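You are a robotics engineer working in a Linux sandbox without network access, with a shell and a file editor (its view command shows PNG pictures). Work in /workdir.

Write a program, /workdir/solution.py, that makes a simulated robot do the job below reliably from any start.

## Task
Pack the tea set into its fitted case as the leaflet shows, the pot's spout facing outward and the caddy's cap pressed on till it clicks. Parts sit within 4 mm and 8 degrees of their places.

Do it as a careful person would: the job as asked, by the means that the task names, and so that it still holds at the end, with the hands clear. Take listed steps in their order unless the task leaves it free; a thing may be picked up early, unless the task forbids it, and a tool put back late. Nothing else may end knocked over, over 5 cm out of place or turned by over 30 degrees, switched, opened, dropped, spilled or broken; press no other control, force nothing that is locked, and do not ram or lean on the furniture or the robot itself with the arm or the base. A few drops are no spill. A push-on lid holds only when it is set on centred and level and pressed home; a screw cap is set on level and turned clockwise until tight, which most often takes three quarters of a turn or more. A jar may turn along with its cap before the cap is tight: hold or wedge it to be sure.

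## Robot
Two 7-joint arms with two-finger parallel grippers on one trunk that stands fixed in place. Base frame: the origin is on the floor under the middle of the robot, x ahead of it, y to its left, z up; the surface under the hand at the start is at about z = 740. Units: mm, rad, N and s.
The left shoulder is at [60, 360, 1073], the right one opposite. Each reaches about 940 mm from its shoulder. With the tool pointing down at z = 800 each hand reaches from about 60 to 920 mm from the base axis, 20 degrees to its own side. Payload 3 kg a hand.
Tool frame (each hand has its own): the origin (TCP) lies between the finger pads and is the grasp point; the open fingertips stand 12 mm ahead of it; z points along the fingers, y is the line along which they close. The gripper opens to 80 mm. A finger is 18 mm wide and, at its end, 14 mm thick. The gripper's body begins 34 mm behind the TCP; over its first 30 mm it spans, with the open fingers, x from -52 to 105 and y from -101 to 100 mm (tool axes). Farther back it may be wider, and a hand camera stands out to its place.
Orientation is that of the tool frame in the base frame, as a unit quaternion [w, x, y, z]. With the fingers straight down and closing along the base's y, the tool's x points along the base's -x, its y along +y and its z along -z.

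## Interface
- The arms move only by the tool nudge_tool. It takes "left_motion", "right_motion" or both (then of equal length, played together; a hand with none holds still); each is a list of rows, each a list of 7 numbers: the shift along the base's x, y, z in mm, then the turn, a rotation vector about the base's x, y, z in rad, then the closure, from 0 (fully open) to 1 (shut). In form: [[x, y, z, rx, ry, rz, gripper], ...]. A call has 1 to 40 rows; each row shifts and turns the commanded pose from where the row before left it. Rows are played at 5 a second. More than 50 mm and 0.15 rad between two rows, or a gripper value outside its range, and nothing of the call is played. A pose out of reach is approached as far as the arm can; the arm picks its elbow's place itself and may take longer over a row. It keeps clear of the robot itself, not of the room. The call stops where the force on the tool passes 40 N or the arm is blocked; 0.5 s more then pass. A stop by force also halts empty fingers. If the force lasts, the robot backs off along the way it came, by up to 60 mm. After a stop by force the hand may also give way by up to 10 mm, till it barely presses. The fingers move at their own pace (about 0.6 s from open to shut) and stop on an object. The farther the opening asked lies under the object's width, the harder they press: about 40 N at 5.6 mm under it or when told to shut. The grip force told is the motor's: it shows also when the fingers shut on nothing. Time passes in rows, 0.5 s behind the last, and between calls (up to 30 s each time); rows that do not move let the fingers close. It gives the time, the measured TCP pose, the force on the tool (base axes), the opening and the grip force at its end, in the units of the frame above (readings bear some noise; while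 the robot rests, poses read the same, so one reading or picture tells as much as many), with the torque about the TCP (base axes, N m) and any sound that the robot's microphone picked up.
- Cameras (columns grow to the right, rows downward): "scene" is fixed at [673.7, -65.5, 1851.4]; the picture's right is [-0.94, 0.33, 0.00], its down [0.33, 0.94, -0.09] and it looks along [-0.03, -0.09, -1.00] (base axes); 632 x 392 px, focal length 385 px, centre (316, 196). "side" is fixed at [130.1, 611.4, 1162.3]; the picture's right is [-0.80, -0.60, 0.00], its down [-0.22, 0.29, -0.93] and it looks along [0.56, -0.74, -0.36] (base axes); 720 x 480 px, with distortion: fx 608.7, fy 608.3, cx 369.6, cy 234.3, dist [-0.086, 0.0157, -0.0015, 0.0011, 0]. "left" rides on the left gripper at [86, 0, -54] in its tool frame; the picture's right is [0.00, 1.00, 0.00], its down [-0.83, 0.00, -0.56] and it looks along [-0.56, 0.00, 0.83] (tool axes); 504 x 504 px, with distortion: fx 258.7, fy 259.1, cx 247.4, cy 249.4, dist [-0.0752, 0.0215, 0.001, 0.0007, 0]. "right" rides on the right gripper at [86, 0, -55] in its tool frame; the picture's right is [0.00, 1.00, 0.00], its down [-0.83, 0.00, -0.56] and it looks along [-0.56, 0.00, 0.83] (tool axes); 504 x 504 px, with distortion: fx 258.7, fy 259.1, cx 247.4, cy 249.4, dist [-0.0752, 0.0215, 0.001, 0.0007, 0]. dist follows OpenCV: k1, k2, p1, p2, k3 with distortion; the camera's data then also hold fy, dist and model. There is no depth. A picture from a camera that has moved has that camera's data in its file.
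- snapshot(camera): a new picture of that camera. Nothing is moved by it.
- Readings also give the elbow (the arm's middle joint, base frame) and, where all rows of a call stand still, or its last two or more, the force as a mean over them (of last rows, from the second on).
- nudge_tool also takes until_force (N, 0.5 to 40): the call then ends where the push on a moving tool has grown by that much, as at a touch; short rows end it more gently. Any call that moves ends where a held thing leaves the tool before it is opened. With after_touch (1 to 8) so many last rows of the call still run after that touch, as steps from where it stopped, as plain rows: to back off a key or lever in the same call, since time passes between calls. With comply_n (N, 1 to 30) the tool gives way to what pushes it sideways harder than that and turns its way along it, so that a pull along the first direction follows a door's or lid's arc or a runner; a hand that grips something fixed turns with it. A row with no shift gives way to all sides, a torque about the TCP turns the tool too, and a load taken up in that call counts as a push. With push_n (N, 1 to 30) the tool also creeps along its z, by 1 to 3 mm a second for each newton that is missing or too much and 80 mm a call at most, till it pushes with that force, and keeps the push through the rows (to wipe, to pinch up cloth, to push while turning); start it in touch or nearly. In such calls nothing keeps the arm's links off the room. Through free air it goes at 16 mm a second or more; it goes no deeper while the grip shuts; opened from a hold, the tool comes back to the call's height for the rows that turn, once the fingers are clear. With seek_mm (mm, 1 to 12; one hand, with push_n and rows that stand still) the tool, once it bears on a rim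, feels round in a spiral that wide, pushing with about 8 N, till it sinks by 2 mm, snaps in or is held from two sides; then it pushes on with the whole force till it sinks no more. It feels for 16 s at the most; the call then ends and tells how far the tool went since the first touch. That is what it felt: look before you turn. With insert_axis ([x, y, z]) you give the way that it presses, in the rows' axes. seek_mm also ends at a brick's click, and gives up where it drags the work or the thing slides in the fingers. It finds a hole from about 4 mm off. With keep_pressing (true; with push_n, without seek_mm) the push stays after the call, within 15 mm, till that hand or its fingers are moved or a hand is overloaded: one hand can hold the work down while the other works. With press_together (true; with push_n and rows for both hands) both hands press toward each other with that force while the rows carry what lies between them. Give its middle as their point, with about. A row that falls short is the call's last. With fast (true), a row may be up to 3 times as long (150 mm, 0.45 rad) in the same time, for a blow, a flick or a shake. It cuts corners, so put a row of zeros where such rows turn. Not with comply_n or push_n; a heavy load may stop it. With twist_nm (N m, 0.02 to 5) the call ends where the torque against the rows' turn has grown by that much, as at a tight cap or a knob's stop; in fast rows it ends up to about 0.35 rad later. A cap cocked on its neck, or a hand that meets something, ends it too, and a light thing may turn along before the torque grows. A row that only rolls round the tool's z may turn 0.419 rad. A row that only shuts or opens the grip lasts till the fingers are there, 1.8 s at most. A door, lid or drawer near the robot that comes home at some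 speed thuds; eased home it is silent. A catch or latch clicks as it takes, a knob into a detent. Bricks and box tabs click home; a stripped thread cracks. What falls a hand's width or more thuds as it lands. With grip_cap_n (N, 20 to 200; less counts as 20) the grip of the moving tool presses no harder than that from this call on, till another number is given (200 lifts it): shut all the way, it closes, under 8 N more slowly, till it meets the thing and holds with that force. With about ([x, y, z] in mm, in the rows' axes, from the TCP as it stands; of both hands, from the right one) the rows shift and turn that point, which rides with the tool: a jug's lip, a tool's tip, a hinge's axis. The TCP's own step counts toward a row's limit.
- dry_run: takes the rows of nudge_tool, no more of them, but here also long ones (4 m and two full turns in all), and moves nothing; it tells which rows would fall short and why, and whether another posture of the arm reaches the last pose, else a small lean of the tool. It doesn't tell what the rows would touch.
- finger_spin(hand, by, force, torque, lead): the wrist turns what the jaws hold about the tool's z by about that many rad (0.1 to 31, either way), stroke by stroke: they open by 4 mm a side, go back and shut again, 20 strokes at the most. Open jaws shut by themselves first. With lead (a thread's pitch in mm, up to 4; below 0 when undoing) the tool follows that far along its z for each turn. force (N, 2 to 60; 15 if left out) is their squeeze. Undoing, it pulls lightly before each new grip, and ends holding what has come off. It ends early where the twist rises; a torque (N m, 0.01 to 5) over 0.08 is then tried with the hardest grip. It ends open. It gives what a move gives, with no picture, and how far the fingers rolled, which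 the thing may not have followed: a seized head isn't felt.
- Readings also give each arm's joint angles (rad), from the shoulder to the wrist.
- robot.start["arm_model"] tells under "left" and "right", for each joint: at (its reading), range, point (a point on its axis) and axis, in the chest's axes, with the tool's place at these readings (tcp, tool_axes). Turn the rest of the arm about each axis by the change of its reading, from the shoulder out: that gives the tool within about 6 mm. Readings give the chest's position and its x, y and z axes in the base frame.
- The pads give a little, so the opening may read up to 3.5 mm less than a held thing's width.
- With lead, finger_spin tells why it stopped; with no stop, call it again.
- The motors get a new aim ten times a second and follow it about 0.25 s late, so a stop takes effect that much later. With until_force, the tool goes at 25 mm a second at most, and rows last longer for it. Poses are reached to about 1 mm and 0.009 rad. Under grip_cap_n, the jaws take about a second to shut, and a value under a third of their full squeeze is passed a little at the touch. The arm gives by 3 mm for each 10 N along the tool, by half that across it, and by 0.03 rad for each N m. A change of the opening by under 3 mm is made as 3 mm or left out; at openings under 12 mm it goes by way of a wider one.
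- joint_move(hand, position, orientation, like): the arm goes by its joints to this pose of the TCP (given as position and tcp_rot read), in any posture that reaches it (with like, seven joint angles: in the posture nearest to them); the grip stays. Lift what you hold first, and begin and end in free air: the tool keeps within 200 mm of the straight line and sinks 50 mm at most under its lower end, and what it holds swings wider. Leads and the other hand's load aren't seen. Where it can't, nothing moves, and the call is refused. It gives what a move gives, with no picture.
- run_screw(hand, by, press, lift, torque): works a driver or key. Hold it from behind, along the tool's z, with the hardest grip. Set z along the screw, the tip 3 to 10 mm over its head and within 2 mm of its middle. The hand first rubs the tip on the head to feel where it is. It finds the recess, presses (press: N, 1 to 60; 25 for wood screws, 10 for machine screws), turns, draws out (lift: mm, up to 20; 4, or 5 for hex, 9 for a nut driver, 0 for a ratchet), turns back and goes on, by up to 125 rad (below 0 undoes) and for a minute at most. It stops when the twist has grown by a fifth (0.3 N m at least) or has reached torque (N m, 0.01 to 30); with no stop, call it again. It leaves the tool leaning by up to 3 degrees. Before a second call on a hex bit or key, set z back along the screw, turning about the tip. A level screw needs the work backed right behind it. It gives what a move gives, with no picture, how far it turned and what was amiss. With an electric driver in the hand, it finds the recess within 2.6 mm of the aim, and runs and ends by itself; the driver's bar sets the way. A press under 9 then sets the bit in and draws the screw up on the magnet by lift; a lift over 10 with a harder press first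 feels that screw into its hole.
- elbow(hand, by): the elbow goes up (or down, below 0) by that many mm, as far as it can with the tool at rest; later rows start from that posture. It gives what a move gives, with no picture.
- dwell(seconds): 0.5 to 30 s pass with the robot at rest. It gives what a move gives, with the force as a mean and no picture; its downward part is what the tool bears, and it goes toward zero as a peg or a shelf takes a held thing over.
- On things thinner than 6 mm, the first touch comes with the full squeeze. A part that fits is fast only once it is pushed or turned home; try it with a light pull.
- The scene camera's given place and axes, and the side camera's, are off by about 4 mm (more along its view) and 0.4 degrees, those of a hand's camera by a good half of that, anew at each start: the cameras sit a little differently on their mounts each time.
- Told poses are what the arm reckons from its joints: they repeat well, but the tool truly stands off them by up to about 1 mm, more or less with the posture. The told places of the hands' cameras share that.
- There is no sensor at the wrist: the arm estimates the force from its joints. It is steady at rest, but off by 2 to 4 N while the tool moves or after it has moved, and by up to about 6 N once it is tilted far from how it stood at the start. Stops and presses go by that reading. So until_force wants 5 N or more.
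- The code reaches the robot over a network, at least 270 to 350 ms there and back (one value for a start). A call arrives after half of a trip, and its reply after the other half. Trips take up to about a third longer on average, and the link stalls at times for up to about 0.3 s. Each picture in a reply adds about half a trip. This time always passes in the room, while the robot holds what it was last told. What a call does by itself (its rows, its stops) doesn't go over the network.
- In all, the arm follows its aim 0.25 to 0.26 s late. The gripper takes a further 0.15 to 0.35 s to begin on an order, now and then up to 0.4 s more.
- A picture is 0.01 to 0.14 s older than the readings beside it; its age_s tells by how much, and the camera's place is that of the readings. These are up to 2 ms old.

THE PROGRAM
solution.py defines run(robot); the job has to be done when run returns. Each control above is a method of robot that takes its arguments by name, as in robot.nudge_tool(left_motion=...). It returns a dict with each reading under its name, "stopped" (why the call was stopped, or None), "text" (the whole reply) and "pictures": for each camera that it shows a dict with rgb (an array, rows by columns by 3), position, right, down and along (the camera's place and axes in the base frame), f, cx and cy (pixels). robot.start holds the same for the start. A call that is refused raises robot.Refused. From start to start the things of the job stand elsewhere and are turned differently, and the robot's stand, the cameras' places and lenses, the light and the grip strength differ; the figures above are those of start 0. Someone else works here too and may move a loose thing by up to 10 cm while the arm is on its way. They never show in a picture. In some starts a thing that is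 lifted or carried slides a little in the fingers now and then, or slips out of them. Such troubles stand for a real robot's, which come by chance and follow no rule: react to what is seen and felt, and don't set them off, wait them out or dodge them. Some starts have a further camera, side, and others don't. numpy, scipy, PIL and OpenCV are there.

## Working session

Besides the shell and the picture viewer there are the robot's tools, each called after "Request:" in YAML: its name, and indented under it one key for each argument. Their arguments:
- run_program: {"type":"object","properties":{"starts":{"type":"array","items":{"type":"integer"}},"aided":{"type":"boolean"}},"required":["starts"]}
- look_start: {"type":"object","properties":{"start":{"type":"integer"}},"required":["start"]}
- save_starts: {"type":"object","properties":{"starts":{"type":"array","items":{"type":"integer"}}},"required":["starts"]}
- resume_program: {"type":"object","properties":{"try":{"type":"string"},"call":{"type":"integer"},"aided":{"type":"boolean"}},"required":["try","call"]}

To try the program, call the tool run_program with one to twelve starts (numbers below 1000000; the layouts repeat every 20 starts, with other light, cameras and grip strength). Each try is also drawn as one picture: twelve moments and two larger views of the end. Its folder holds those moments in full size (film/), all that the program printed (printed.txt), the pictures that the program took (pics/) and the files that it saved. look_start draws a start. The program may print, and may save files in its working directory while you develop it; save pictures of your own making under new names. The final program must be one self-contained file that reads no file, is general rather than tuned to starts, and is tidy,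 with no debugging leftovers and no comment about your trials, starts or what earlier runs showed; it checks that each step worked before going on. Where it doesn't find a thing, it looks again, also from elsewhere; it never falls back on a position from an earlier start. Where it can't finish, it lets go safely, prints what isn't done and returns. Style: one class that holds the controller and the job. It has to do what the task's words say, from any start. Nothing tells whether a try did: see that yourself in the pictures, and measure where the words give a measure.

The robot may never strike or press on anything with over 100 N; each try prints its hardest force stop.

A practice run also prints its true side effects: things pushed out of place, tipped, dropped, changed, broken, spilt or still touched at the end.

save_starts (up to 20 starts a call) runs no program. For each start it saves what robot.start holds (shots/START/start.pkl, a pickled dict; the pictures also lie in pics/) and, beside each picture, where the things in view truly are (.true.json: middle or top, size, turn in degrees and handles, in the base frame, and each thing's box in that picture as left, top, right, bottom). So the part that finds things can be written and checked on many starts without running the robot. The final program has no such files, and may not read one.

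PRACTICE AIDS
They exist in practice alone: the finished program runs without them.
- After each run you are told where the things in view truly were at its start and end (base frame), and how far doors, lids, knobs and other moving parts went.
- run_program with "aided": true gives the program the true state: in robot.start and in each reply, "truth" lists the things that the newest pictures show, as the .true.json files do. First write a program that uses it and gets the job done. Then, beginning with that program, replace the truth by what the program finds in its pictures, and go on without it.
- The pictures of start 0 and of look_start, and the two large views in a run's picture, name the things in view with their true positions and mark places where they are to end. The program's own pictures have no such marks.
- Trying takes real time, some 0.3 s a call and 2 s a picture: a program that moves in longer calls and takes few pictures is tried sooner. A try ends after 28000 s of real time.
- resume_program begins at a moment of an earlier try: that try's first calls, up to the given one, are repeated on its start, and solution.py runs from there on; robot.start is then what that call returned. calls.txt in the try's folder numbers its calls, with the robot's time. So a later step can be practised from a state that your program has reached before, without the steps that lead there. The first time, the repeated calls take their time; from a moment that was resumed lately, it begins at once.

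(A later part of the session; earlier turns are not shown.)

View /workdir/view/a.jpg

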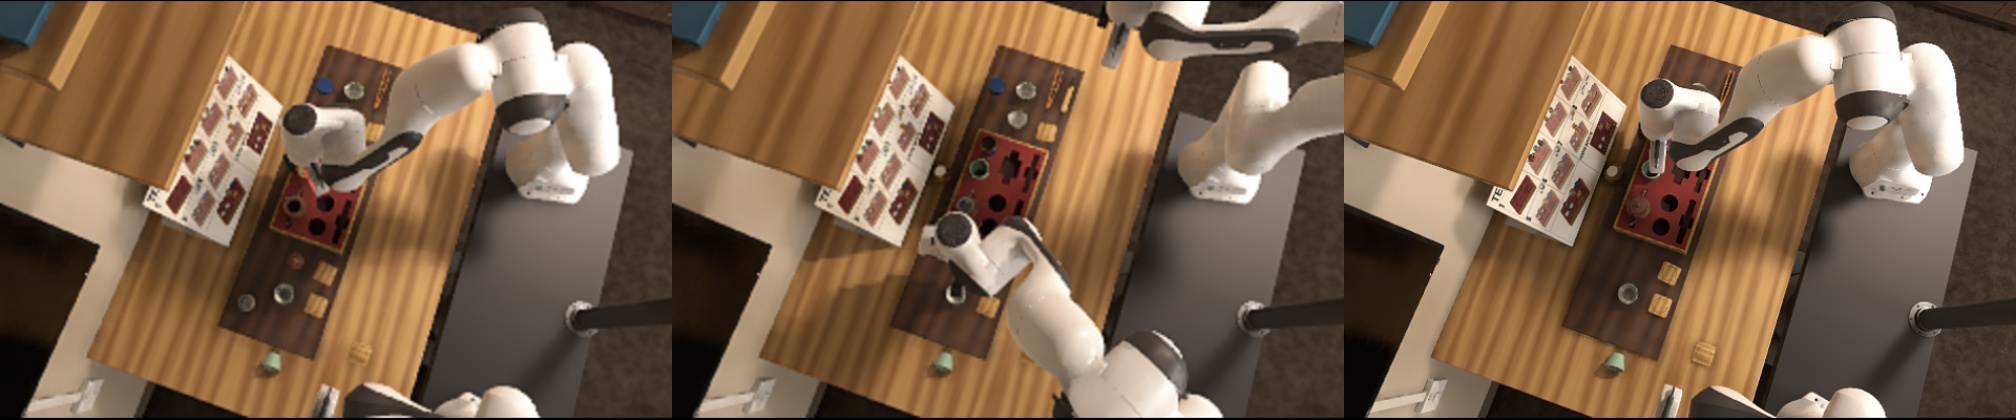

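```bash
cd /workdir; ls; cat build.sh; wc -l src/*; diff -r src src_027 && echo same
```

```text
build.sh
dev
pics
runs
shots
solution.py
src
src_010
src_024
src_027
start0
view
#!/bin/sh
# build.sh [dev [STRESS [RUN CALL]]]
cd /workdir; cat src/p[1-6].py > solution.py
if [ "$1" = dev ]; then
  cat src/dev.py >> solution.py
  echo "STOP = ${STOP:-999}; STRESS = ${2:-0}; STRESS_KINDS = '${KINDS:-caddy jug pot sieve infuser lid cap cup saucer tongs brush}'.split()" >> solution.py
  [ -n "$3" ] && python3 -c "
import pickle; print('RESUME_CALL = $4; RESUME =', repr(pickle.load(open('/workdir/runs/$3/states.pkl','rb'))[$4]))" >> solution.py
fi
python3 -c "import solution" && rm -f log.txt; wc -l solution.py
    97 src/dev.py
   179 src/p1.py
   148 src/p2.py
   200 src/p3.py
   360 src/p4.py
   284 src/p5.py
   697 src/p6.py
  1965 total
same
```

```bash
cd /workdir; cat src/p6*
```

```text
# ---------------------------------------------------------------- the job

# Camera places (offset from the case's top for the left hand, tilt, heading) for the first looks at the case.
CASE_LOOKS = [((-60, 0, 230), 15, 0), ((-150, 0, 170), 40, 0), ((-30, 110, 180), 30, -80), ((-70, -90, 180), 30, 45)]
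# Camera offsets (x, y) for the left hand's half of the table, and others for looking again.
SURVEYS = [[(-10, 230), (-10, 430), (-110, 430), (-110, 230), (-210, 230), (-210, 430)],
           [(-260, 80), (-120, 80), (20, 140), (40, 330), (30, 520), (-150, 560), (-160, 330), (-290, 330)]]
LOOKOUTS = [((450, -60, 1140), 0), ((430, -220, 1170), 20), ((380, 60, 1200), 0), ((500, 0, 1200), -20)]
SURVEY_HEIGHT = 235.0
PARKING = np.array([400.0, 440.0, 1080.0])
TOUCH = 7.0
SQUEEZE = 40.0
HARDEST_PRESS = 34.0
SIDEWAYS_GIVE = 0.15
ATTEMPTS = 14


class TeaSetPacker:
    """Moves the two hands, keeps track of where everything is and packs the parts one by one."""

    def __init__(self, robot):
        self.robot, self.reading = robot, robot.start
        self.opening = dict.fromkeys(SIDES, FULL_GAP)
        self.offset = {hand: np.zeros(3) for hand in SIDES}
        self.mount = {hand: inverse(self.tool(hand)) @ camera_pose(robot.start['pictures'][hand]) for hand in SIDES}
        self.mount_error = {hand: pose() for hand in SIDES}
        self.foam = dict.fromkeys(SIDES, USUAL_FOAM)
        self.bench = None
        self.loose, self.lost, self.packed = [], [], {}
        self.load = None
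        self.doubts, self.misses = [], []
        self.stock_taken = self.clicked = self.handled = self.inspection_due = False

    # -- moving

    def tool(self, hand):
        w, x, y, z = self.reading[f'{hand}_tcp_rot']
        return pose(self.reading[f'{hand}_position'] + self.offset[hand], Rotation.from_quat([x, y, z, w]).as_matrix())

    def gap(self, hand):
        return self.reading[f'{hand}_finger_gap']

    def force(self, hand):
        return np.array(self.reading[f'{hand}_wrist_force'])

    def rows(self, hand, poses):
        closure = float(np.clip(1 - self.opening[hand] / FULL_GAP, 0, 1))
        return [[*twist_between(a, b).tolist(), closure] for a, b in zip([self.tool(hand)] + poses, poses)]

    def play(self, hand, poses, **options):
        """Moves the hand through the poses and tells whether it got to the last one unhindered."""
        rows = self.rows(hand, poses)
        for first in range(0, len(rows), 40):
            self.reading = self.robot.nudge_tool(**{f'{hand}_motion': rows[first:first + 40]}, **options)
            self.clicked |= any(line.startswith('heard') and ('snap' in line or 'click' in line)
                                for line in self.reading['text'].splitlines())
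            stopped = self.reading['stopped']
            self.check_load(stopped or '')
            if stopped:
                return False
        miss = twist_between(self.tool(hand), poses[-1])
        return np.linalg.norm(miss[:3]) < 5 and np.linalg.norm(miss[3:]) < 0.04

    def slide(self, hand, target, stride, **options):
        """Moves the hand in a straight line and lets it settle."""
        return self.play(hand, path(hand, self.tool(hand), target, stride) + [target] * 2, **options)

    def feel(self, hand, target, stride=4):
        """Moves the hand slowly in a straight line and tells whether it got there without a touch."""
        return self.slide(hand, target, stride, until_force=TOUCH)

    def lift(self, hand, height, stride=8):
        self.slide(hand, raised(self.tool(hand), height), stride)

    def boxes(self, hand):
        """Boxes round the hand and what it holds."""
        boxes = hand_boxes(*sorted([self.gap(hand), self.opening[hand] or self.gap(hand)]))
        if self.load and self.load.hand == hand:
            corners = carry(self.load.grip, SHAPES[self.load.kind].corners)
            boxes = np.concatenate([boxes, [[corners.min(0), corners.max(0)]]])
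        return boxes

    def arm_room(self, hand, sink):
        """How far the middle of the forearm would be from everything, were the hand to sink by so much."""
        model = self.robot.start['arm_model'][hand]
        roll = turn(Z, np.degrees(model['at'][6] - self.reading[f'{hand}_joint angles'][6]))
        wrist = carry(self.tool(hand), roll @ model['tool_axes'] @ np.subtract(model['point'][5], model['tcp']))
        forearm = np.linspace(wrist, self.reading[f'{hand}_elbow'], 12) - sink * Z
        return min(cKDTree(self.cloud()).query(forearm)[0].min(), np.min(forearm[:, 2] - floor(self.bench, forearm)))

    def make_room_for_arm(self, hand, sink):
        """Raises the elbow if a leaning hand could not otherwise sink by so much."""
        if self.arm_room(hand, sink) < ARM_RADIUS:
            self.reading = self.robot.elbow(hand=hand, by=250)
        if self.arm_room(hand, sink) < ARM_RADIUS:
            self.misses += [self.tool(hand)] * 3
            raise RuntimeError(f'the {hand} arm has no room to come down')

    def travel(self, hand, target):
        """Moves the hand over everything to the target; near the table it comes down by feel."""
        poses = [self.tool(hand)]
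        if self.bench:
            stride = 30 if self.load else 45
            poses = route(hand, poses[0], target, self.boxes(hand), self.cloud(), self.bench, stride)
        if lean_of(target) > STEEP:
            self.play(hand, poses + poses[-1:])
            self.make_room_for_arm(hand, self.tool(hand)[2, 3] - target[2, 3] + 30)
            poses = path(hand, self.tool(hand), poses[-1], 30)
        if target[2, 3] < min(poses[-1][2, 3] - 1, CASE_TOP + 100):
            arrived = self.play(hand, poses + poses[-1:]) and self.feel(hand, target, 5)
        else:
            arrived = self.play(hand, poses + path(hand, poses[-1], target, 30) + [target] * 2)
        if not arrived:
            raise RuntimeError(f'the {hand} hand was held up on its way')

    def reaches(self, hand, targets):
        poses = []
        for target in targets:
            poses += path(hand, (poses or [self.tool(hand)])[-1], target, 120, 0.8)
        return 'fall short' not in self.robot.dry_run(**{f'{hand}_motion': self.rows(hand, poses)})['text']

    def set_fingers(self, hand, opening):
        self.opening[hand] = opening
        self.play(hand, [self.tool(hand)], grip_cap_n=SQUEEZE)

    def park(self, hand):
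        parking = pose(PARKING * [1, SIDES[hand], 1], DOWN)
        if np.linalg.norm(twist_between(self.tool(hand), parking)) > 6:
            self.travel(hand, parking)

    def take_over(self, hand):
        """Gets the other hand out of this one's way."""
        self.park(next(other for other in SIDES if other != hand))

    def nearest_hand(self, point):
        return min(SIDES, key=lambda hand: np.linalg.norm(from_shoulder(hand, point)))

    # -- looking

    def view_of(self, hand, picture):
        camera = camera_pose(picture)
        return make_view(picture, camera @ inverse(self.mount[hand]), camera @ self.mount_error[hand], self.gap(hand),
                         self.foam[hand])

    def picture(self, hand):
        """A new picture; from it on, the tool's place is reckoned so as to agree with the camera's."""
        picture = self.robot.snapshot(camera=hand)['pictures'][hand]
        self.offset[hand] += (camera_pose(picture) @ inverse(self.mount[hand]) - self.tool(hand))[:3, 3]
        return picture

    def look(self, hand):
        return self.view_of(hand, self.picture(hand))

    def pictures_from(self, hand, stations):
        """Pictures from those of the (camera place, tilt, heading) that the hand can reach."""
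        self.take_over(hand)
        self.opening[hand] = FULL_GAP
        for camera, tilt, heading in stations:
            tool = looking(np.array(camera, float), tilt, heading, self.mount[hand])
            clear = not self.bench or clearance(tool, self.boxes(hand), self.cloud()) > 15
            if clear and self.reaches(hand, [tool]):
                self.travel(hand, tool)
                yield self.picture(hand)

    def views_from(self, hand, stations):
        return [self.view_of(hand, picture) for picture in self.pictures_from(hand, stations)]

    def close_views(self, hand, point):
        """Views of a point from near by, from two sides."""
        stations = [(point + turn(Z, heading) @ (-110, 0, 150), 36, heading)
                    for heading in np.array([0, -60, 45, -120, 90]) * SIDES[hand]]
        return [self.view_of(hand, picture) for picture in islice(self.pictures_from(hand, stations), 2)]

    def survey(self, hand, offsets):
        return self.views_from(hand, [(self.bench.case[:3, 3] + (x, y * SIDES[hand], SURVEY_HEIGHT), 23, 0)
                                      for x, y in offsets])

    # -- knowing where things are

    def parts(self, without=None):
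        return [part for part in [*self.packed.values(), *self.loose] if part is not without]

    def cloud(self, without=None):
        return obstacles(self.bench, self.parts(without))

    def blockers(self, without=None):
        return [(SHAPES[part.kind], part.frame) for part in self.parts(without)] + [(CASE, self.bench.case)]

    def missing(self):
        """The kinds of the parts whose places are not known."""
        kinds = [step.kind for step in STEPS]
        for part in self.parts() + ([self.load] if self.load else []):
            kinds.remove(part.kind)
        return kinds

    def find_case(self):
        for picture in self.pictures_from('right', [(camera, 22, heading) for camera, heading in LOOKOUTS]):
            view = self.view_of('right', picture)
            case = spot_case(view)
            if case is not None:
                return case, view
        raise RuntimeError('the case was not found')

    def calibrate_on(self, hand, case, doubt):
        """Learns how the hand's camera sits and how it shows the foam; gives the case's pose and the views."""
        side, self.mount_error[hand] = SIDES[hand], pose()
        pictures = list(self.pictures_from(hand, [(case[:3, 3] + np.array(offset) * [1, side, 1], tilt, heading * side)
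                                                  for offset, tilt, heading in CASE_LOOKS]))
        views = [self.view_of(hand, picture) for picture in pictures]
        case, self.mount_error[hand] = calibrate(views, case, doubt)
        if len(views) < 2 or support(CASE, case, views).edges < 0.55:
            raise RuntimeError(f'the {hand} camera does not show the case clearly')
        tints = [tints_of(view, CASE, case, (), 200)[0] + view.foam for view in views]
        self.foam[hand] = np.median(np.vstack(tints), 0)
        return case, [self.view_of(hand, picture) for picture in pictures]

    def take_stock(self):
        """Finds the case, the tray, the leaflet and the parts."""
        case, lookout = self.find_case()
        views = []
        for hand, doubt in (('right', (100, 100, 1)), ('left', (1, 1, 0.7))):
            case, close = self.calibrate_on(hand, case, doubt)
            self.bench = find_bench(case, close + views + [lookout])
            views += self.survey(hand, SURVEYS[0])
        self.bench = find_bench(case, close + views + [lookout])
        self.search_table(views)
        self.stock_taken = True

    def search_table(self, views, fallen=False):
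        spots = spots_round(self.bench, self.bench.tray[:2, 3] - (35, 0), (306, 612))
        self.loose += search(self.missing(), views, spots, self.parts(), self.bench, fallen)

    def search_near(self, point):
        """Looks round a point for the missing parts, whether they stand or lie on something."""
        top = np.r_[point[:2], CASE_TOP + SURVEY_HEIGHT - 25]
        views = self.views_from(self.nearest_hand(point), [(top + (x, y, 0), tilt, 0) for x, y, tilt in
                                                           ((-150, 0, 28), (-60, 85, 20), (0, 0, 12), (-60, -85, 20))])
        self.track_case(views)
        for fallen, reach in ((False, 162), (True, 126)):
            if views and self.missing():
                spots = spots_round(self.bench, point[:2], (reach, reach))
                found = search(self.missing(), views, spots, self.parts(), self.bench, fallen)
                self.loose += [part for part in found if part.support.score > 0.5 - 0.05 * fallen]

    def find_missing(self):
        """Looks for the parts whose places are not known: where they were last seen, then all over the table."""
        while self.lost:
            part = self.lost.pop()
            if part.kind == STEPS[self.due()].kind and np.linalg.norm((middle_of(part) - self.goal()[:3, 3])[:2]) < 60:
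                self.check_place(self.nearest_hand(middle_of(part)), part)
            if part.kind in self.missing():
                self.search_near(middle_of(part))
        views = []
        for offsets in SURVEYS:
            if self.missing():
                views += [view for hand in SIDES for view in self.survey(hand, offsets)]
                self.track_case(views)
                self.search_table(views)
        for y in (-75, 75):
            if self.missing():
                self.search_near(carry(self.bench.case, (0, y, 0)))
        if self.missing():
            self.search_table(views, fallen=True)

    def track_case(self, views):
        """Brings the case's pose, and with it those of the packed parts, up to date; tells whether it shows."""
        old, blockers = self.bench.case, self.blockers()[:-1]
        if self.load:
            blockers.append((SHAPES[self.load.kind], views[0].tool @ self.load.grip))
        for moved in (False, True):
            if support(CASE, old, views, blockers).seen < 150:
                break
            start = match_case(old, views) if moved else old
            case = fit(CASE, start, views, (5, 5, 0.1, 1e-4, 1e-4, 2.5), (5, 4, 2, 1.5), blockers)
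            if support(CASE, case, views, blockers).edges > 0.45:
                for part in self.packed.values():
                    part.frame = case @ inverse(old) @ part.frame
                self.bench.case = case
                return True
        return False

    def forget(self, part):
        """Notes that a part has to be looked for anew."""
        self.loose = [other for other in self.loose if other is not part]
        self.lost.append(part)
        self.doubts.append(middle_of(part))

    def lose(self, part, trouble):
        """Gives up the present attempt, to look for a part anew."""
        self.forget(part)
        raise RuntimeError(f'the {part.kind} {trouble}')

    def doubt(self, part):
        """Gives up on a part that a view does not show, unless a search has already borne out its place."""
        if all(np.linalg.norm(place - middle_of(part)) > 4 for place in self.doubts):
            self.lose(part, 'is not where it was')

    def study(self, part, views, thoroughly=False):
        """Tells whether the newest view shows a loose part, and if so brings its pose up to date."""
        blockers = self.blockers(part)
< truncated lines 301-388 >
...ners)[:, 2].max()
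        self.misses.append(plan.pick)
        self.travel(hand, raised(plan.pick, max(top + 2 * FINGERTIP - plan.pick[2, 3], 30)))
        if not self.study(part, views + [self.look(hand)]):
            self.doubt(part)
        target = part.frame @ plan.grip.tool
        self.feel(hand, raised(target, self.tool(hand)[2, 3] - target[2, 3]))
        if not self.feel(hand, target, 3) and self.tool(hand)[2, 3] > target[2, 3] + 2:
            self.lose(part, 'could not be reached round')
        view = self.look(hand)
        self.study(part, [view])
        grip = inverse(view.tool) @ part.frame
        if np.linalg.norm(carry(grip, plan.grip.tool[:3, 3])) > 5:
            raise RuntimeError(f'the {part.kind} has shifted between the fingers')
        self.set_fingers(hand, 0)
        self.play(hand, [self.tool(hand)] * 2)
        if not -5 < self.gap(hand) - plan.grip.width < 2.5:
            self.set_fingers(hand, plan.opening)
            self.lose(part, 'was not gripped')
        self.misses.pop()
        self.loose, self.clicked = [other for other in self.loose if other is not part], False
        self.load = Record(kind=part.kind, hand=hand, grip=squared(grip, plan.grip.tool), gap=self.gap(hand))
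        self.lift(hand, 24)
        return plan

    def held_part(self):
        return Record(kind=self.load.kind, frame=self.tool(self.load.hand) @ self.load.grip)

    def check_load(self, stopped):
        """Gives up the present attempt if the part has left the fingers."""
        load = self.load
        if load and ('left the tool' in stopped or self.gap(load.hand) < 0.6 * load.gap):
            part, self.load = self.held_part(), None
            self.lift(load.hand, 40)
            self.lose(part, 'slipped out of the fingers')

    def track_load(self, view):
        """Brings the held part's pose in the hand up to date; tells whether the view shows it."""
        load, shape, blockers = self.load, SHAPES[self.load.kind], [(CASE, self.bench.case)]

        def fitted(twist, spread):
            start = view.tool @ twisted(pose(), twist) @ load.grip
            frame = fit(shape, start, [view], spread, (7, 5, 3, 2, 1.5, 1.5), blockers, axes=view.tool[:3, :3])
            return support(shape, frame, [view], blockers).edges, frame

        score, frame = fitted(np.zeros(6), (1.5, 0.3, 0.4, 0.2, 0.4, 1))
        for x, z, pitch in product((0, -5, 5), (0, 5), (0, -0.2, 0.2)):
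            other = fitted(np.array([x, 0, z, 0, pitch, 0]), (5, 0.5, 4, 1, 8, 3))
            if other[0] > score + 0.06:
                score, frame = other
            if score > GOOD_SUPPORT:
                break
        if score > 0.3:
            load.grip = inverse(view.tool) @ frame
        return score > 0.3

    # -- putting down

    def tool_for(self, goal):
        """The tool pose nearest to the present one that brings the held part to the goal."""
        tools = [each @ inverse(self.load.grip) for each in spins(self.load.kind, goal, ROUND)]
        present = self.tool(self.load.hand)
        return max(tools, key=lambda tool: np.sum(tool[:3, :3] * present[:3, :3]))

    def let_go(self, play):
        """Opens the fingers a little and lifts the hand off the part, which it gives."""
        part, hand, self.load = self.held_part(), self.load.hand, None
        self.loose.append(part)
        self.set_fingers(hand, min(max(self.gap(hand) + play, 13), FULL_GAP))
        self.play(hand, [self.tool(hand)])
        self.feel(hand, raised(self.tool(hand), 32), 5)
        return part

    def set_down(self, plan):
        """Stands the held part on a free spot."""
        hand = plan.hand
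        self.misses.append(plan.place)
        self.travel(hand, raised(plan.place, 25))
        seen = self.track_load(self.look(hand))
        target = self.tool_for(plan.goal)
        self.feel(hand, raised(target, 10))
        self.feel(hand, raised(target, -1.5), 1.5)
        part = self.let_go(12)
        if not seen or tilt_of(part.frame) > 4:
            self.forget(part)

    def free_the_hands(self):
        """Stands a part that is still held on a free spot."""
        if self.load:
            hand = self.load.hand
            self.lift(hand, max(CASE_TOP + 70 - self.tool(hand)[2, 3], 1))
            grip = Record(tool=inverse(self.load.grip), width=self.load.gap)
            held = Record(hand=hand, pick=self.tool(hand), cost=0, grip=grip)
            goal = self.goal_for(self.load.kind)
            plan = self.first_in_reach(set_down_plans([held], self.held_part(), goal, self.cloud(), self.bench))
            if not plan:
                raise RuntimeError(f'there is no free spot for the {self.load.kind}')
            self.set_down(plan)

    def line_up(self, height):
        """Brings the held part to a height over its place, by sight; gives the tool pose that seats it."""
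        hand = self.load.hand
        for _ in range(5):
            view = self.look(hand)
            if not self.track_load(view):
                raise RuntimeError(f'the {self.load.kind} does not sit in the fingers as it should')
            if not self.track_case([view]):
                raise RuntimeError('the case is not where it was')
            seat = self.tool_for(self.goal())
            error = twist_between(view.tool, raised(seat, height))
            if np.linalg.norm(error[:2]) < 0.7 and abs(error[2]) < 3 and np.linalg.norm(error[3:]) < 0.015:
                break
            if np.linalg.norm(error[:2]) > 12:
                self.travel(hand, raised(seat, height + 10))
            else:
                self.feel(hand, raised(seat, height), 3)
        return seat

    def tipping(self):
        """How far the held part's z has swung since it was last seen."""
        before = self.held_part().frame[:3, 2]
        self.track_load(self.look(self.load.hand))
        return self.held_part().frame[:3, 2] - before

    def insert(self, plan):
        """Lowers the held part into its place and lets go of it; if it catches on the rim, tries a little aside."""
        hand, step = plan.hand, STEPS[self.due()]
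        self.travel(hand, raised(plan.place, step.depth + 14))
        shift = np.zeros(3)
        for probe in (0 * X, X, -X, Y, -Y, 0 * X):
            seat = pose(shift) @ self.line_up(step.depth + 4)
            drop, cost = letting_go(seat, self.load.gap + 1, self.cloud(), self.bench, 8)
            if cost == np.inf:
                raise RuntimeError(f'the {step.kind} has slid too far to be put in')
            self.feel(hand, raised(seat, step.depth + 1.5), 1.5)
            self.feel(hand, raised(seat, drop + 1), 2)
            left = self.tool(hand)[2, 3] - seat[2, 3]
            down = left < drop + 3 or step.kind == 'cap' and left < step.depth - 4
            tipping = self.tipping() if step.kind in BARS or not down else np.zeros(3)
            if np.linalg.norm(tipping) > 0.04:
                shift = shift + 1.5 * unit(tipping * [1, 1, 0])
            elif down:
                break
            else:
                shift = probe
            self.slide(hand, raised(seat, step.depth + 4), 6)
        else:
            raise RuntimeError(f'the {step.kind} does not go into its place')
        if step.kind == 'cap':
            self.press(hand)
            self.feel(hand, raised(seat, 0.5), 2)
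        return self.let_go(RELEASE)

    def press(self, hand):
        """Presses down from a touch, ever harder and giving way sideways, till the cap clicks; then eases off."""
        depth, at_touch = 0, self.force(hand)
        while not self.clicked and depth < 26 and self.force(hand)[2] < HARDEST_PRESS:
            aside = SIDEWAYS_GIVE * (self.force(hand) - at_touch)[:2]
            if not self.play(hand, [pose((*aside, -1)) @ self.tool(hand)]):
                return
            depth += 1
        self.lift(hand, depth)

    def press_with_fingertips(self, hand, cap):
        """Presses on the middle of a cap that lies on the caddy."""
        top = carry(cap.frame, 2 * SHAPES['cap'].middle)
        touching = pose(top + FINGERTIP * Z, turn(Z, heading_of(hand, self.tool(hand))[0]) @ DOWN)
        self.set_fingers(hand, 16)
        self.travel(hand, raised(touching, 14))
        self.feel(hand, raised(touching, -6), 1.5)
        self.press(hand)
        self.lift(hand, 60, 12)

    # -- checking

    def anchor(self, views):
        """Tracks the case and corrects each view's camera by it, so that the views agree about what it holds."""
        if not self.track_case(views):
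            return False
        for view in views:
            seen = fit(CASE, self.bench.case, [view], (3, 3, 2, 0.3, 0.3, 0.5), (5, 4, 2, 1.5), self.blockers()[:-1])
            view.camera = self.bench.case @ inverse(seen) @ view.camera
        return True

    def in_place(self, number, part, views):
        """Fits a part to views of a step's place; tells whether they show it there and how well it sits."""
        goal = max(spins(part.kind, self.goal(number), ROUND), key=lambda each: np.sum(each * part.frame))
        seen, frame = fit_at_goal(part.kind, goal, views, self.blockers(part))
        middle = pose(SHAPES[part.kind].middle * Z)
        error = twist_between(goal @ middle, frame @ middle)
        twins = [other for other in self.parts(part) if other.kind == part.kind]
        shown = seen.edges > 0.49 and all(np.linalg.norm(other.frame[:3, 3] - frame[:3, 3]) > 4 for other in twins)
        centred = np.linalg.norm(error[:2]) < 3.2 and np.degrees(np.linalg.norm(error[3:])) < 7
        level = part.kind not in BARS or abs(frame[2, 0]) < 0.05
        return Record(frame=frame, seen=seen, shown=shown, centred=centred,
                      right=centred and level and np.linalg.norm(error[:3]) < 3.5)

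    def accept(self, hand, part):
        """Counts a part that was let go as packed if it is seen to sit in its place."""
        self.opening[hand] = FULL_GAP
        self.lift(hand, 45, 15)
        views = [self.look(hand)]
        if KINDS[part.kind].symmetry == 1:
            views += self.close_views(hand, middle_of(part))
        self.anchor(views)
        verdict = self.in_place(self.due(), part, views)
        if not verdict.shown:
            self.lose(part, 'is not seen in its place')
        self.finish_step(hand, part, verdict)

    def check_place(self, hand, part):
        """Looks whether a part that was lost near its place has come to lie in it."""
        views = self.close_views(hand, carry(self.goal(), SHAPES[part.kind].middle))
        self.anchor(views)
        verdict = self.in_place(self.due(), part, views)
        if verdict.shown and verdict.seen.score > 0.35:
            self.loose.append(part)
            self.finish_step(hand, part, verdict)

    def finish_step(self, hand, part, verdict):
        part.frame, done = verdict.frame, verdict.right
        if part.kind == 'cap':
            if verdict.centred and not self.clicked:
                self.press_with_fingertips(hand, part)
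            done = self.clicked
        if not done:
            raise RuntimeError(f'the {part.kind} does not sit right')
        self.loose = [other for other in self.loose if other is not part]
        self.packed[self.due()], self.misses = part, []
        self.inspection_due |= self.handled and (part.kind == 'cap' or self.due() is None)

    def inspect(self):
        """Looks whether the packed parts that lie uppermost still sit right; those that don't are due again."""
        halves = [carry(self.bench.case, (0, y, 10)) for y in (-70, 70)]
        views = [view for point in halves for view in self.close_views(self.nearest_hand(point), point)]
        if not self.anchor(views):
            raise RuntimeError('the case is not where it was')
        places = {number: self.goal(number)[:2, 3] for number in self.packed}
        for number, place in places.items():
            part = self.packed[number]
            covered = any(later > number and np.linalg.norm(other - place) < 10 for later, other in places.items())
            if not covered and part.kind != 'cap':
                verdict = self.in_place(number, part, [views[k] for k in best_views(views, middle_of(part), 3)])
                if not (verdict.shown and verdict.right):
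                    print(f'The {part.kind} no longer sits right.')
                    self.lost.append(self.packed.pop(number))
        self.handled = self.inspection_due = False

    # -- the job

    def pack_next(self):
        """Moves a part for the next step of the leaflet, or first one that lies on the case."""
        parts = ([part for part in self.loose if depth_in_case(self.bench, [middle_of(part)])[0] > -10]
                 or [part for part in self.loose if part.kind == STEPS[self.due()].kind])
        if not parts:
            raise RuntimeError(f'the {STEPS[self.due()].kind} was not found')
        plan = self.choose(parts)
        if not plan:
            self.lose(parts[0], 'can not be moved from where it seems to lie')
        self.handled = True
        plan = self.pick_up(plan)
        if plan.direct:
            self.accept(plan.hand, self.insert(plan))
        else:
            self.set_down(plan)

    def advance(self):
        """Does whatever has to come next."""
        if not self.stock_taken:
            self.take_stock()
        self.free_the_hands()
        if self.inspection_due:
            self.inspect()
        if self.due() is not None and (self.lost or STEPS[self.due()].kind in self.missing()):
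            self.find_missing()
        if self.due() is not None and not self.inspection_due:
            self.pack_next()

    def put_down_here(self):
        """Lowers a part that is still held till it touches something, and lets go of it."""
        if self.load:
            hand, lowest = self.load.hand, carry(self.held_part().frame, SHAPES[self.load.kind].corners)[:, 2].min()
            self.feel(hand, raised(self.tool(hand), TABLE_HEIGHT - lowest), 3)
            self.let_go(12)

    def attempt(self, action, *arguments):
        try:
            action(*arguments)
        except (RuntimeError, self.robot.Refused) as trouble:
            print(f'Setback: {trouble}.')

    def run(self):
        most, attempts = 0, 0
        while (self.due() is not None or self.inspection_due) and attempts < ATTEMPTS:
            self.attempt(self.advance)
            attempts = 0 if len(self.packed) > most else attempts + 1
            most = max(most, len(self.packed))
        self.attempt(self.free_the_hands)
        self.attempt(self.put_down_here)
        for hand in SIDES:
            self.attempt(self.park, hand)
        left = [step.kind for number, step in enumerate(STEPS) if number not in self.packed]
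        if left:
            print(f'Not packed: {", ".join(left)}.')
        else:
            print('The tea set is packed' + (', but the last look at it failed.' if self.inspection_due else '.'))


def run(robot):
    TeaSetPacker(robot).run()
```

```bash
cd /workdir; sed -n 298,392p src/p6.py; cat src/dev.py
```

```text
    def study(self, part, views, thoroughly=False):
        """Tells whether the newest view shows a loose part, and if so brings its pose up to date."""
        blockers = self.blockers(part)
        fitted = refine(part.kind, part.frame, views, blockers, self.bench)
        if thoroughly:
            fitted = polish(fitted, views, blockers, self.bench)
        seen = support(SHAPES[part.kind], fitted.frame, views[-1:], blockers)
        if seen.score + seen.edges > 0.72:
            part.frame = fitted.frame
        return part.frame is fitted.frame

    def check_neighbours(self, part, view):
        for other in self.loose:
            if other is not part and np.linalg.norm(middle_of(other) - middle_of(part)) < 200:
                blockers = self.blockers(other)
                if support(SHAPES[other.kind], other.frame, [view], blockers).seen > 4 * SHAPES[other.kind].radius:
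                    seen = refine(other.kind, other.frame, [view], blockers, self.bench).support
                    if seen.score + seen.edges < 0.55:
                        self.doubt(other)

    # -- picking up

    def due(self):
        """The number of the first step that is not done, or None."""
        return next((number for number in range(len(STEPS)) if number not in self.packed), None)

    def goal(self, number=None):
        """Where the part of a step, by default the next, belongs."""
        step = STEPS[self.due() if number is None else number]
        if step.onto is None:
            return self.bench.case @ step.frame
        goal = self.goal(step.onto) @ step.frame
        if step.onto in self.packed:
            goal[:2, 3] = carry(self.packed[step.onto].frame, step.frame[:3, 3])[:2]
        return goal

    def goal_for(self, kind):
        """Where the next part of a kind belongs."""
        return self.goal(next(n for n, step in enumerate(STEPS) if step.kind == kind and n not in self.packed))

    def first_in_reach(self, options):
        """The best of the plans that its arm can carry out, or None; poses like those tried in vain rank lower."""
        def cost(plan):
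            return plan.cost + 1.5 * sum(np.sum(tool[:3, :3] * miss[:3, :3]) > 2.96
                                         for tool, miss in product((plan.pick, plan.place), self.misses))

        options = sorted(options, key=cost)
        for rank in sorted({int(1.3 ** power) - 1 for power in range(30)}):
            if rank < len(options):
                plan = options[rank]
                self.take_over(plan.hand)
                if self.reaches(plan.hand, [raised(plan.pick, 90), plan.pick, raised(plan.pick, 90),
                                            raised(plan.place, 80), plan.place]):
                    return plan
        return None

    def choose(self, parts, hands=tuple(SIDES)):
        """The best plan for any of the parts, or None."""
        due = [part for part in parts if part.kind == STEPS[self.due()].kind]
        for planner, candidates in ((direct_plans, due), (relay_plans, parts)):
            plan = self.first_in_reach(plan for part in candidates for plan in
                                       planner(part, self.goal_for(part.kind), hands, self.cloud(part), self.bench))
            if plan:
                return plan
        return None

    def look_over(self, plan):
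        """Views of the plan's part from above; one that has a front and a back is seen from two sides."""
        hand, hover, views = plan.hand, raised(plan.pick, 100), []
        self.opening[hand] = FULL_GAP
        heading, twist = heading_of(hand, hover)
        aside = pose(hover[:3, 3], turn(Z, heading - np.copysign(70, twist)) @ DOWN)
        if KINDS[plan.part.kind].symmetry == 1 or tilt_of(plan.part.frame) > 3:
            if clearance(aside, self.boxes(hand), self.cloud()) > 15 and self.reaches(hand, [aside, hover]):
                self.travel(hand, aside)
                views.append(self.look(hand))
        self.travel(hand, hover)
        return views + [self.look(hand)]

    def pick_up(self, plan):
        """Looks closely at the plan's part, takes it and gives the plan that was followed."""
        hand, part = plan.hand, plan.part
        views = self.look_over(plan)
        self.check_neighbours(part, views[-1])
        if not self.study(part, views, thoroughly=True):
            self.doubt(part)
        plan = self.choose([part], [hand]) or plan
        if displacement(plan.pick, part.frame @ plan.grip.tool) > 4:
            raise RuntimeError(f'the {hand} hand has no way to move the {part.kind}')
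        self.opening[hand] = plan.opening
        top = carry(part.frame, SHAPES[part.kind].corners)[:, 2].max()
        self.misses.append(plan.pick)
        self.travel(hand, raised(plan.pick, max(top + 2 * FINGERTIP - plan.pick[2, 3], 30)))
        if not self.study(part, views + [self.look(hand)]):
            self.doubt(part)


# ==== dev only
import pickle, time, traceback, builtins, sys
np.set_printoptions(precision=1, suppress=True, linewidth=200)
LOG = open('log.txt', 'w'); SHOTS = []; STATE = Record(me=None, truth=None, calls=0)
def note(*a): builtins.print('%6.1f' % (STATE.me.reading['time_s'] if STATE.me else 0), *a, file=LOG, flush=True)
def print(*a):
    note('PRINT', *a)
    if 'packed' in a[0]: builtins.print(*a)
def tw(t): return t * [1, 1, 1, 57.3, 57.3, 57.3]
def pf(f): return '%s t%.1f y%.0f' % (f[:3, 3], tilt_of(f), np.degrees(np.arctan2(f[1, 0], f[0, 0])))
class Spy:
    def __init__(s, r): s.r = r; s.start = r.start; s.Refused = r.Refused
    def __getattr__(s, name):
        def call(**k):
            out = getattr(s.r, name)(**k); STATE.calls += 1
            if out.get('truth'): STATE.truth = out['truth']
            if name == 'dry_run' and 'short' in out['text']: note('   dry', out['text'][:150])
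            if name in ('nudge_tool', 'dwell'):
                h = 'left' if 'left_motion' in k else 'right'
                extra = [l for l in out['text'].split('\n') if l and not l.startswith(('left_', 'right_', 'chest', 'time_s', 'truth')) and 'joints allow' not in l and 'stops so far' not in l]
                if out['stopped'] or extra: note('   stop', STATE.calls, h, out['stopped'], out[h + '_position'], out[h + '_wrist_force'], 'gap', out[h + '_finger_gap'], [e[:160] for e in extra if str(out['stopped'])[:20] not in e])
            return out
        return call
def truth_of(kind, frame):
    if not STATE.truth: return ''
    m = carry(frame, SHAPES[kind].middle * Z); T = [t for t in STATE.truth if t['name'].endswith(kind)]
    if not T: return ''
    t = min(T, key=lambda t: np.linalg.norm(m - t['centre'])); return '| truth d%s t%s y%s' % (m - t['centre'], t['tilt'], t['yaw'])
def wrap(name, after=None, before=None):
    f = getattr(TeaSetPacker, name)
    def g(self, *a, **k):
        STATE.me = self
        if before: before(self, *a)
        r = f(self, *a, **k)
        if after: after(self, r, *a)
        return r
    setattr(TeaSetPacker, name, g)
def keep(self, v, hand, pic):
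    SHOTS.append(dict(pic={**pic, 'rgb': cv2.imencode('.png', pic['rgb'])[1]}, tool=v.tool, camera=v.camera, gap=self.gap(hand), foam=v.foam, t=self.reading['time_s'], hand=hand, call=STATE.calls,
        parts=[(p.kind, p.frame) for p in self.parts()], load=self.load and (self.load.kind, self.load.grip), bench=self.bench and dict(vars(self.bench)), packed=len(self.packed), truth=STATE.truth))
    v.n = len(SHOTS) - 1
wrap('view_of', keep)
wrap('search_table', lambda s, r, v: note('found', ' '.join('%s%.2f' % (p.kind[:3], p.support.score) for p in s.loose if hasattr(p, 'support')), 'missing', s.missing()))
wrap('search_near', lambda s, r, p: note('  near', p, '#%d' % (len(SHOTS) - 1), s.missing()))
wrap('press', lambda s, r, h: note('  pressed', s.clicked, s.reading[h + '_wrist_force']))
wrap('find_missing', lambda s, r: note('refound', [(p.kind, pf(p.frame), round(float(p.support.score), 2), truth_of(p.kind, p.frame)) for p in s.loose[-1:] if hasattr(p, 'support')], s.missing()))
wrap('choose', lambda s, p, *a: p and note('plan', len(s.packed), p.part.kind, p.hand, 'direct' if p.direct else 'RELAY %s' % p.goal[:3, 3], 'c%.1f' % p.cost, 'lean %.0f %.0f' % (angle_between(p.pick[:3, 2], -Z), angle_between(p.place[:3, 2], -Z)), 'tilt %.0f %.0f' % (tilt_of(p.part.frame), tilt_of(p.goal)), 'w%.0f' % p.grip.width, 'open %.0f' % p.opening, 'head %.0f %.0f' % (heading_of(p.hand, p.pick)[0], heading_of(p.hand, p.place)[0]), 'call', STATE.calls))
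wrap('set_fingers', lambda s, r, h, o: o == 0 and note('  gap', s.gap(h)))
wrap('study', lambda s, r, p, v: note('  study #%d' % v[-1].n, r, pf(p.frame), 's%(score).2f e%(edges).2f' % vars(support(SHAPES[p.kind], p.frame, v[-1:], s.blockers(p))), truth_of(p.kind, p.frame)))
def b_load(s, v): STATE.grip = s.load.grip
wrap('track_load', lambda s, r, v: note('  load #%d' % v.n, tw(twist_between(STATE.grip, s.load.grip)), 'e%.2f' % support(SHAPES[s.load.kind], v.tool @ s.load.grip, [v]).edges, 'gap', s.gap(s.load.hand), 'err', tw(twist_between(v.tool, s.tool_for(s.goal())))), b_load)
wrap('arm_room', lambda s, r, h, k: note('  armroom %.0f sink %.0f' % (r, k), np.degrees(s.reading[h + '_joint angles'])))
wrap('tipping', lambda s, r: note('  tipping', 57.3 * r))
def b_case(s, v): STATE.case = s.bench.case
wrap('track_case', lambda s, r, v: note('  case #%d' % v[0].n, r, tw(twist_between(STATE.case, s.bench.case))), b_case)
wrap('let_go', None, lambda s, p: note('  release', tw(twist_between(s.tool_for(s.goal()), s.tool(s.load.hand))), s.reading[s.load.hand + '_wrist_force'], 'call', STATE.calls))
wrap('in_place', lambda s, r, n, p, v: note('  inplace #%d' % v[0].n, n, r.shown, r.right, 'e%.2f c%.2f s%.2f mm%.0f' % (r.seen.edges, r.seen.colour, r.seen.score, r.seen.seen), pf(inverse(s.bench.case) @ r.frame)))
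wrap('finish_step', lambda s, r, h, p, v: note('PACKED', len(s.packed), p.kind, pf(inverse(s.bench.case) @ p.frame), truth_of(p.kind, p.frame), 'cpu %.0f' % time.process_time()))
STATES = {}
class Enough(Exception): pass
def b_advance(s):
    if len(STATES) >= STOP: raise Enough
    STATES[STATE.calls] = pickle.dumps({k: v for k, v in vars(s).items() if k not in ('robot', 'reading')}); note('-- attempt at call', STATE.calls, *[np.rint(np.degrees(s.reading[h + '_joint angles'])).astype(int) for h in SIDES])
wrap('advance', None, b_advance)
_travel = TeaSetPacker.travel
def stress_travel(self, hand, target):
    key = self.due()
    if self.load and STRESS and key not in STATE.stressed and np.linalg.norm((target - self.tool(hand))[:2, 3]) > 60:
        STATE.stressed.add(key)
        if STATE.rng.random() < STRESS and self.load.kind in STRESS_KINDS:
            poses = route(hand, self.tool(hand), target, self.boxes(hand), self.cloud(), self.bench, 30)
            rows = self.rows(hand, poses)[-40:] if len(poses) <= 40 else None
            if rows:
                k = max(int(len(rows) * STATE.rng.uniform(0.3, 1.0)) - 2, 1)
                for r in rows[k:]: r[6] = float(1 - min(self.gap(hand) + 12, 80) / 80)
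                self.reading = self.robot.nudge_tool(**{hand + '_motion': rows[:k + 4] + [[0] * 6 + [rows[-1][6]]] * 2})
                note('DROP', self.load.kind, self.tool(hand)[:3, 3], 'row', k, 'of', len(rows), 'case', carry(inverse(self.bench.case), self.tool(hand)[:3, 3]))
                self.check_load('left the tool')
    return _travel(self, hand, target)
TeaSetPacker.travel = stress_travel
def run(robot):
    STATE.stressed = set(); STATE.rng = np.random.default_rng(int(abs(robot.start['left_position'][0]) * 10))
    try:
        if robot.start['time_s'] > 1:
            me = TeaSetPacker.__new__(TeaSetPacker); me.robot, me.reading = Spy(robot), robot.start
            vars(me).update(dict(doubts=[], misses=[], handled=True, offset={h: np.zeros(3) for h in SIDES}), **pickle.loads(RESUME)); STATE.calls = RESUME_CALL; STATE.stressed.add(me.due())
        else:
            me = TeaSetPacker(Spy(robot))
        me.run()
    except Enough:
        pass
    except BaseException:
        note(traceback.format_exc()); raise
    finally:
        pickle.dump(SHOTS, open('shots.pkl', 'wb')); pickle.dump(STATES, open('states.pkl', 'wb'))
```

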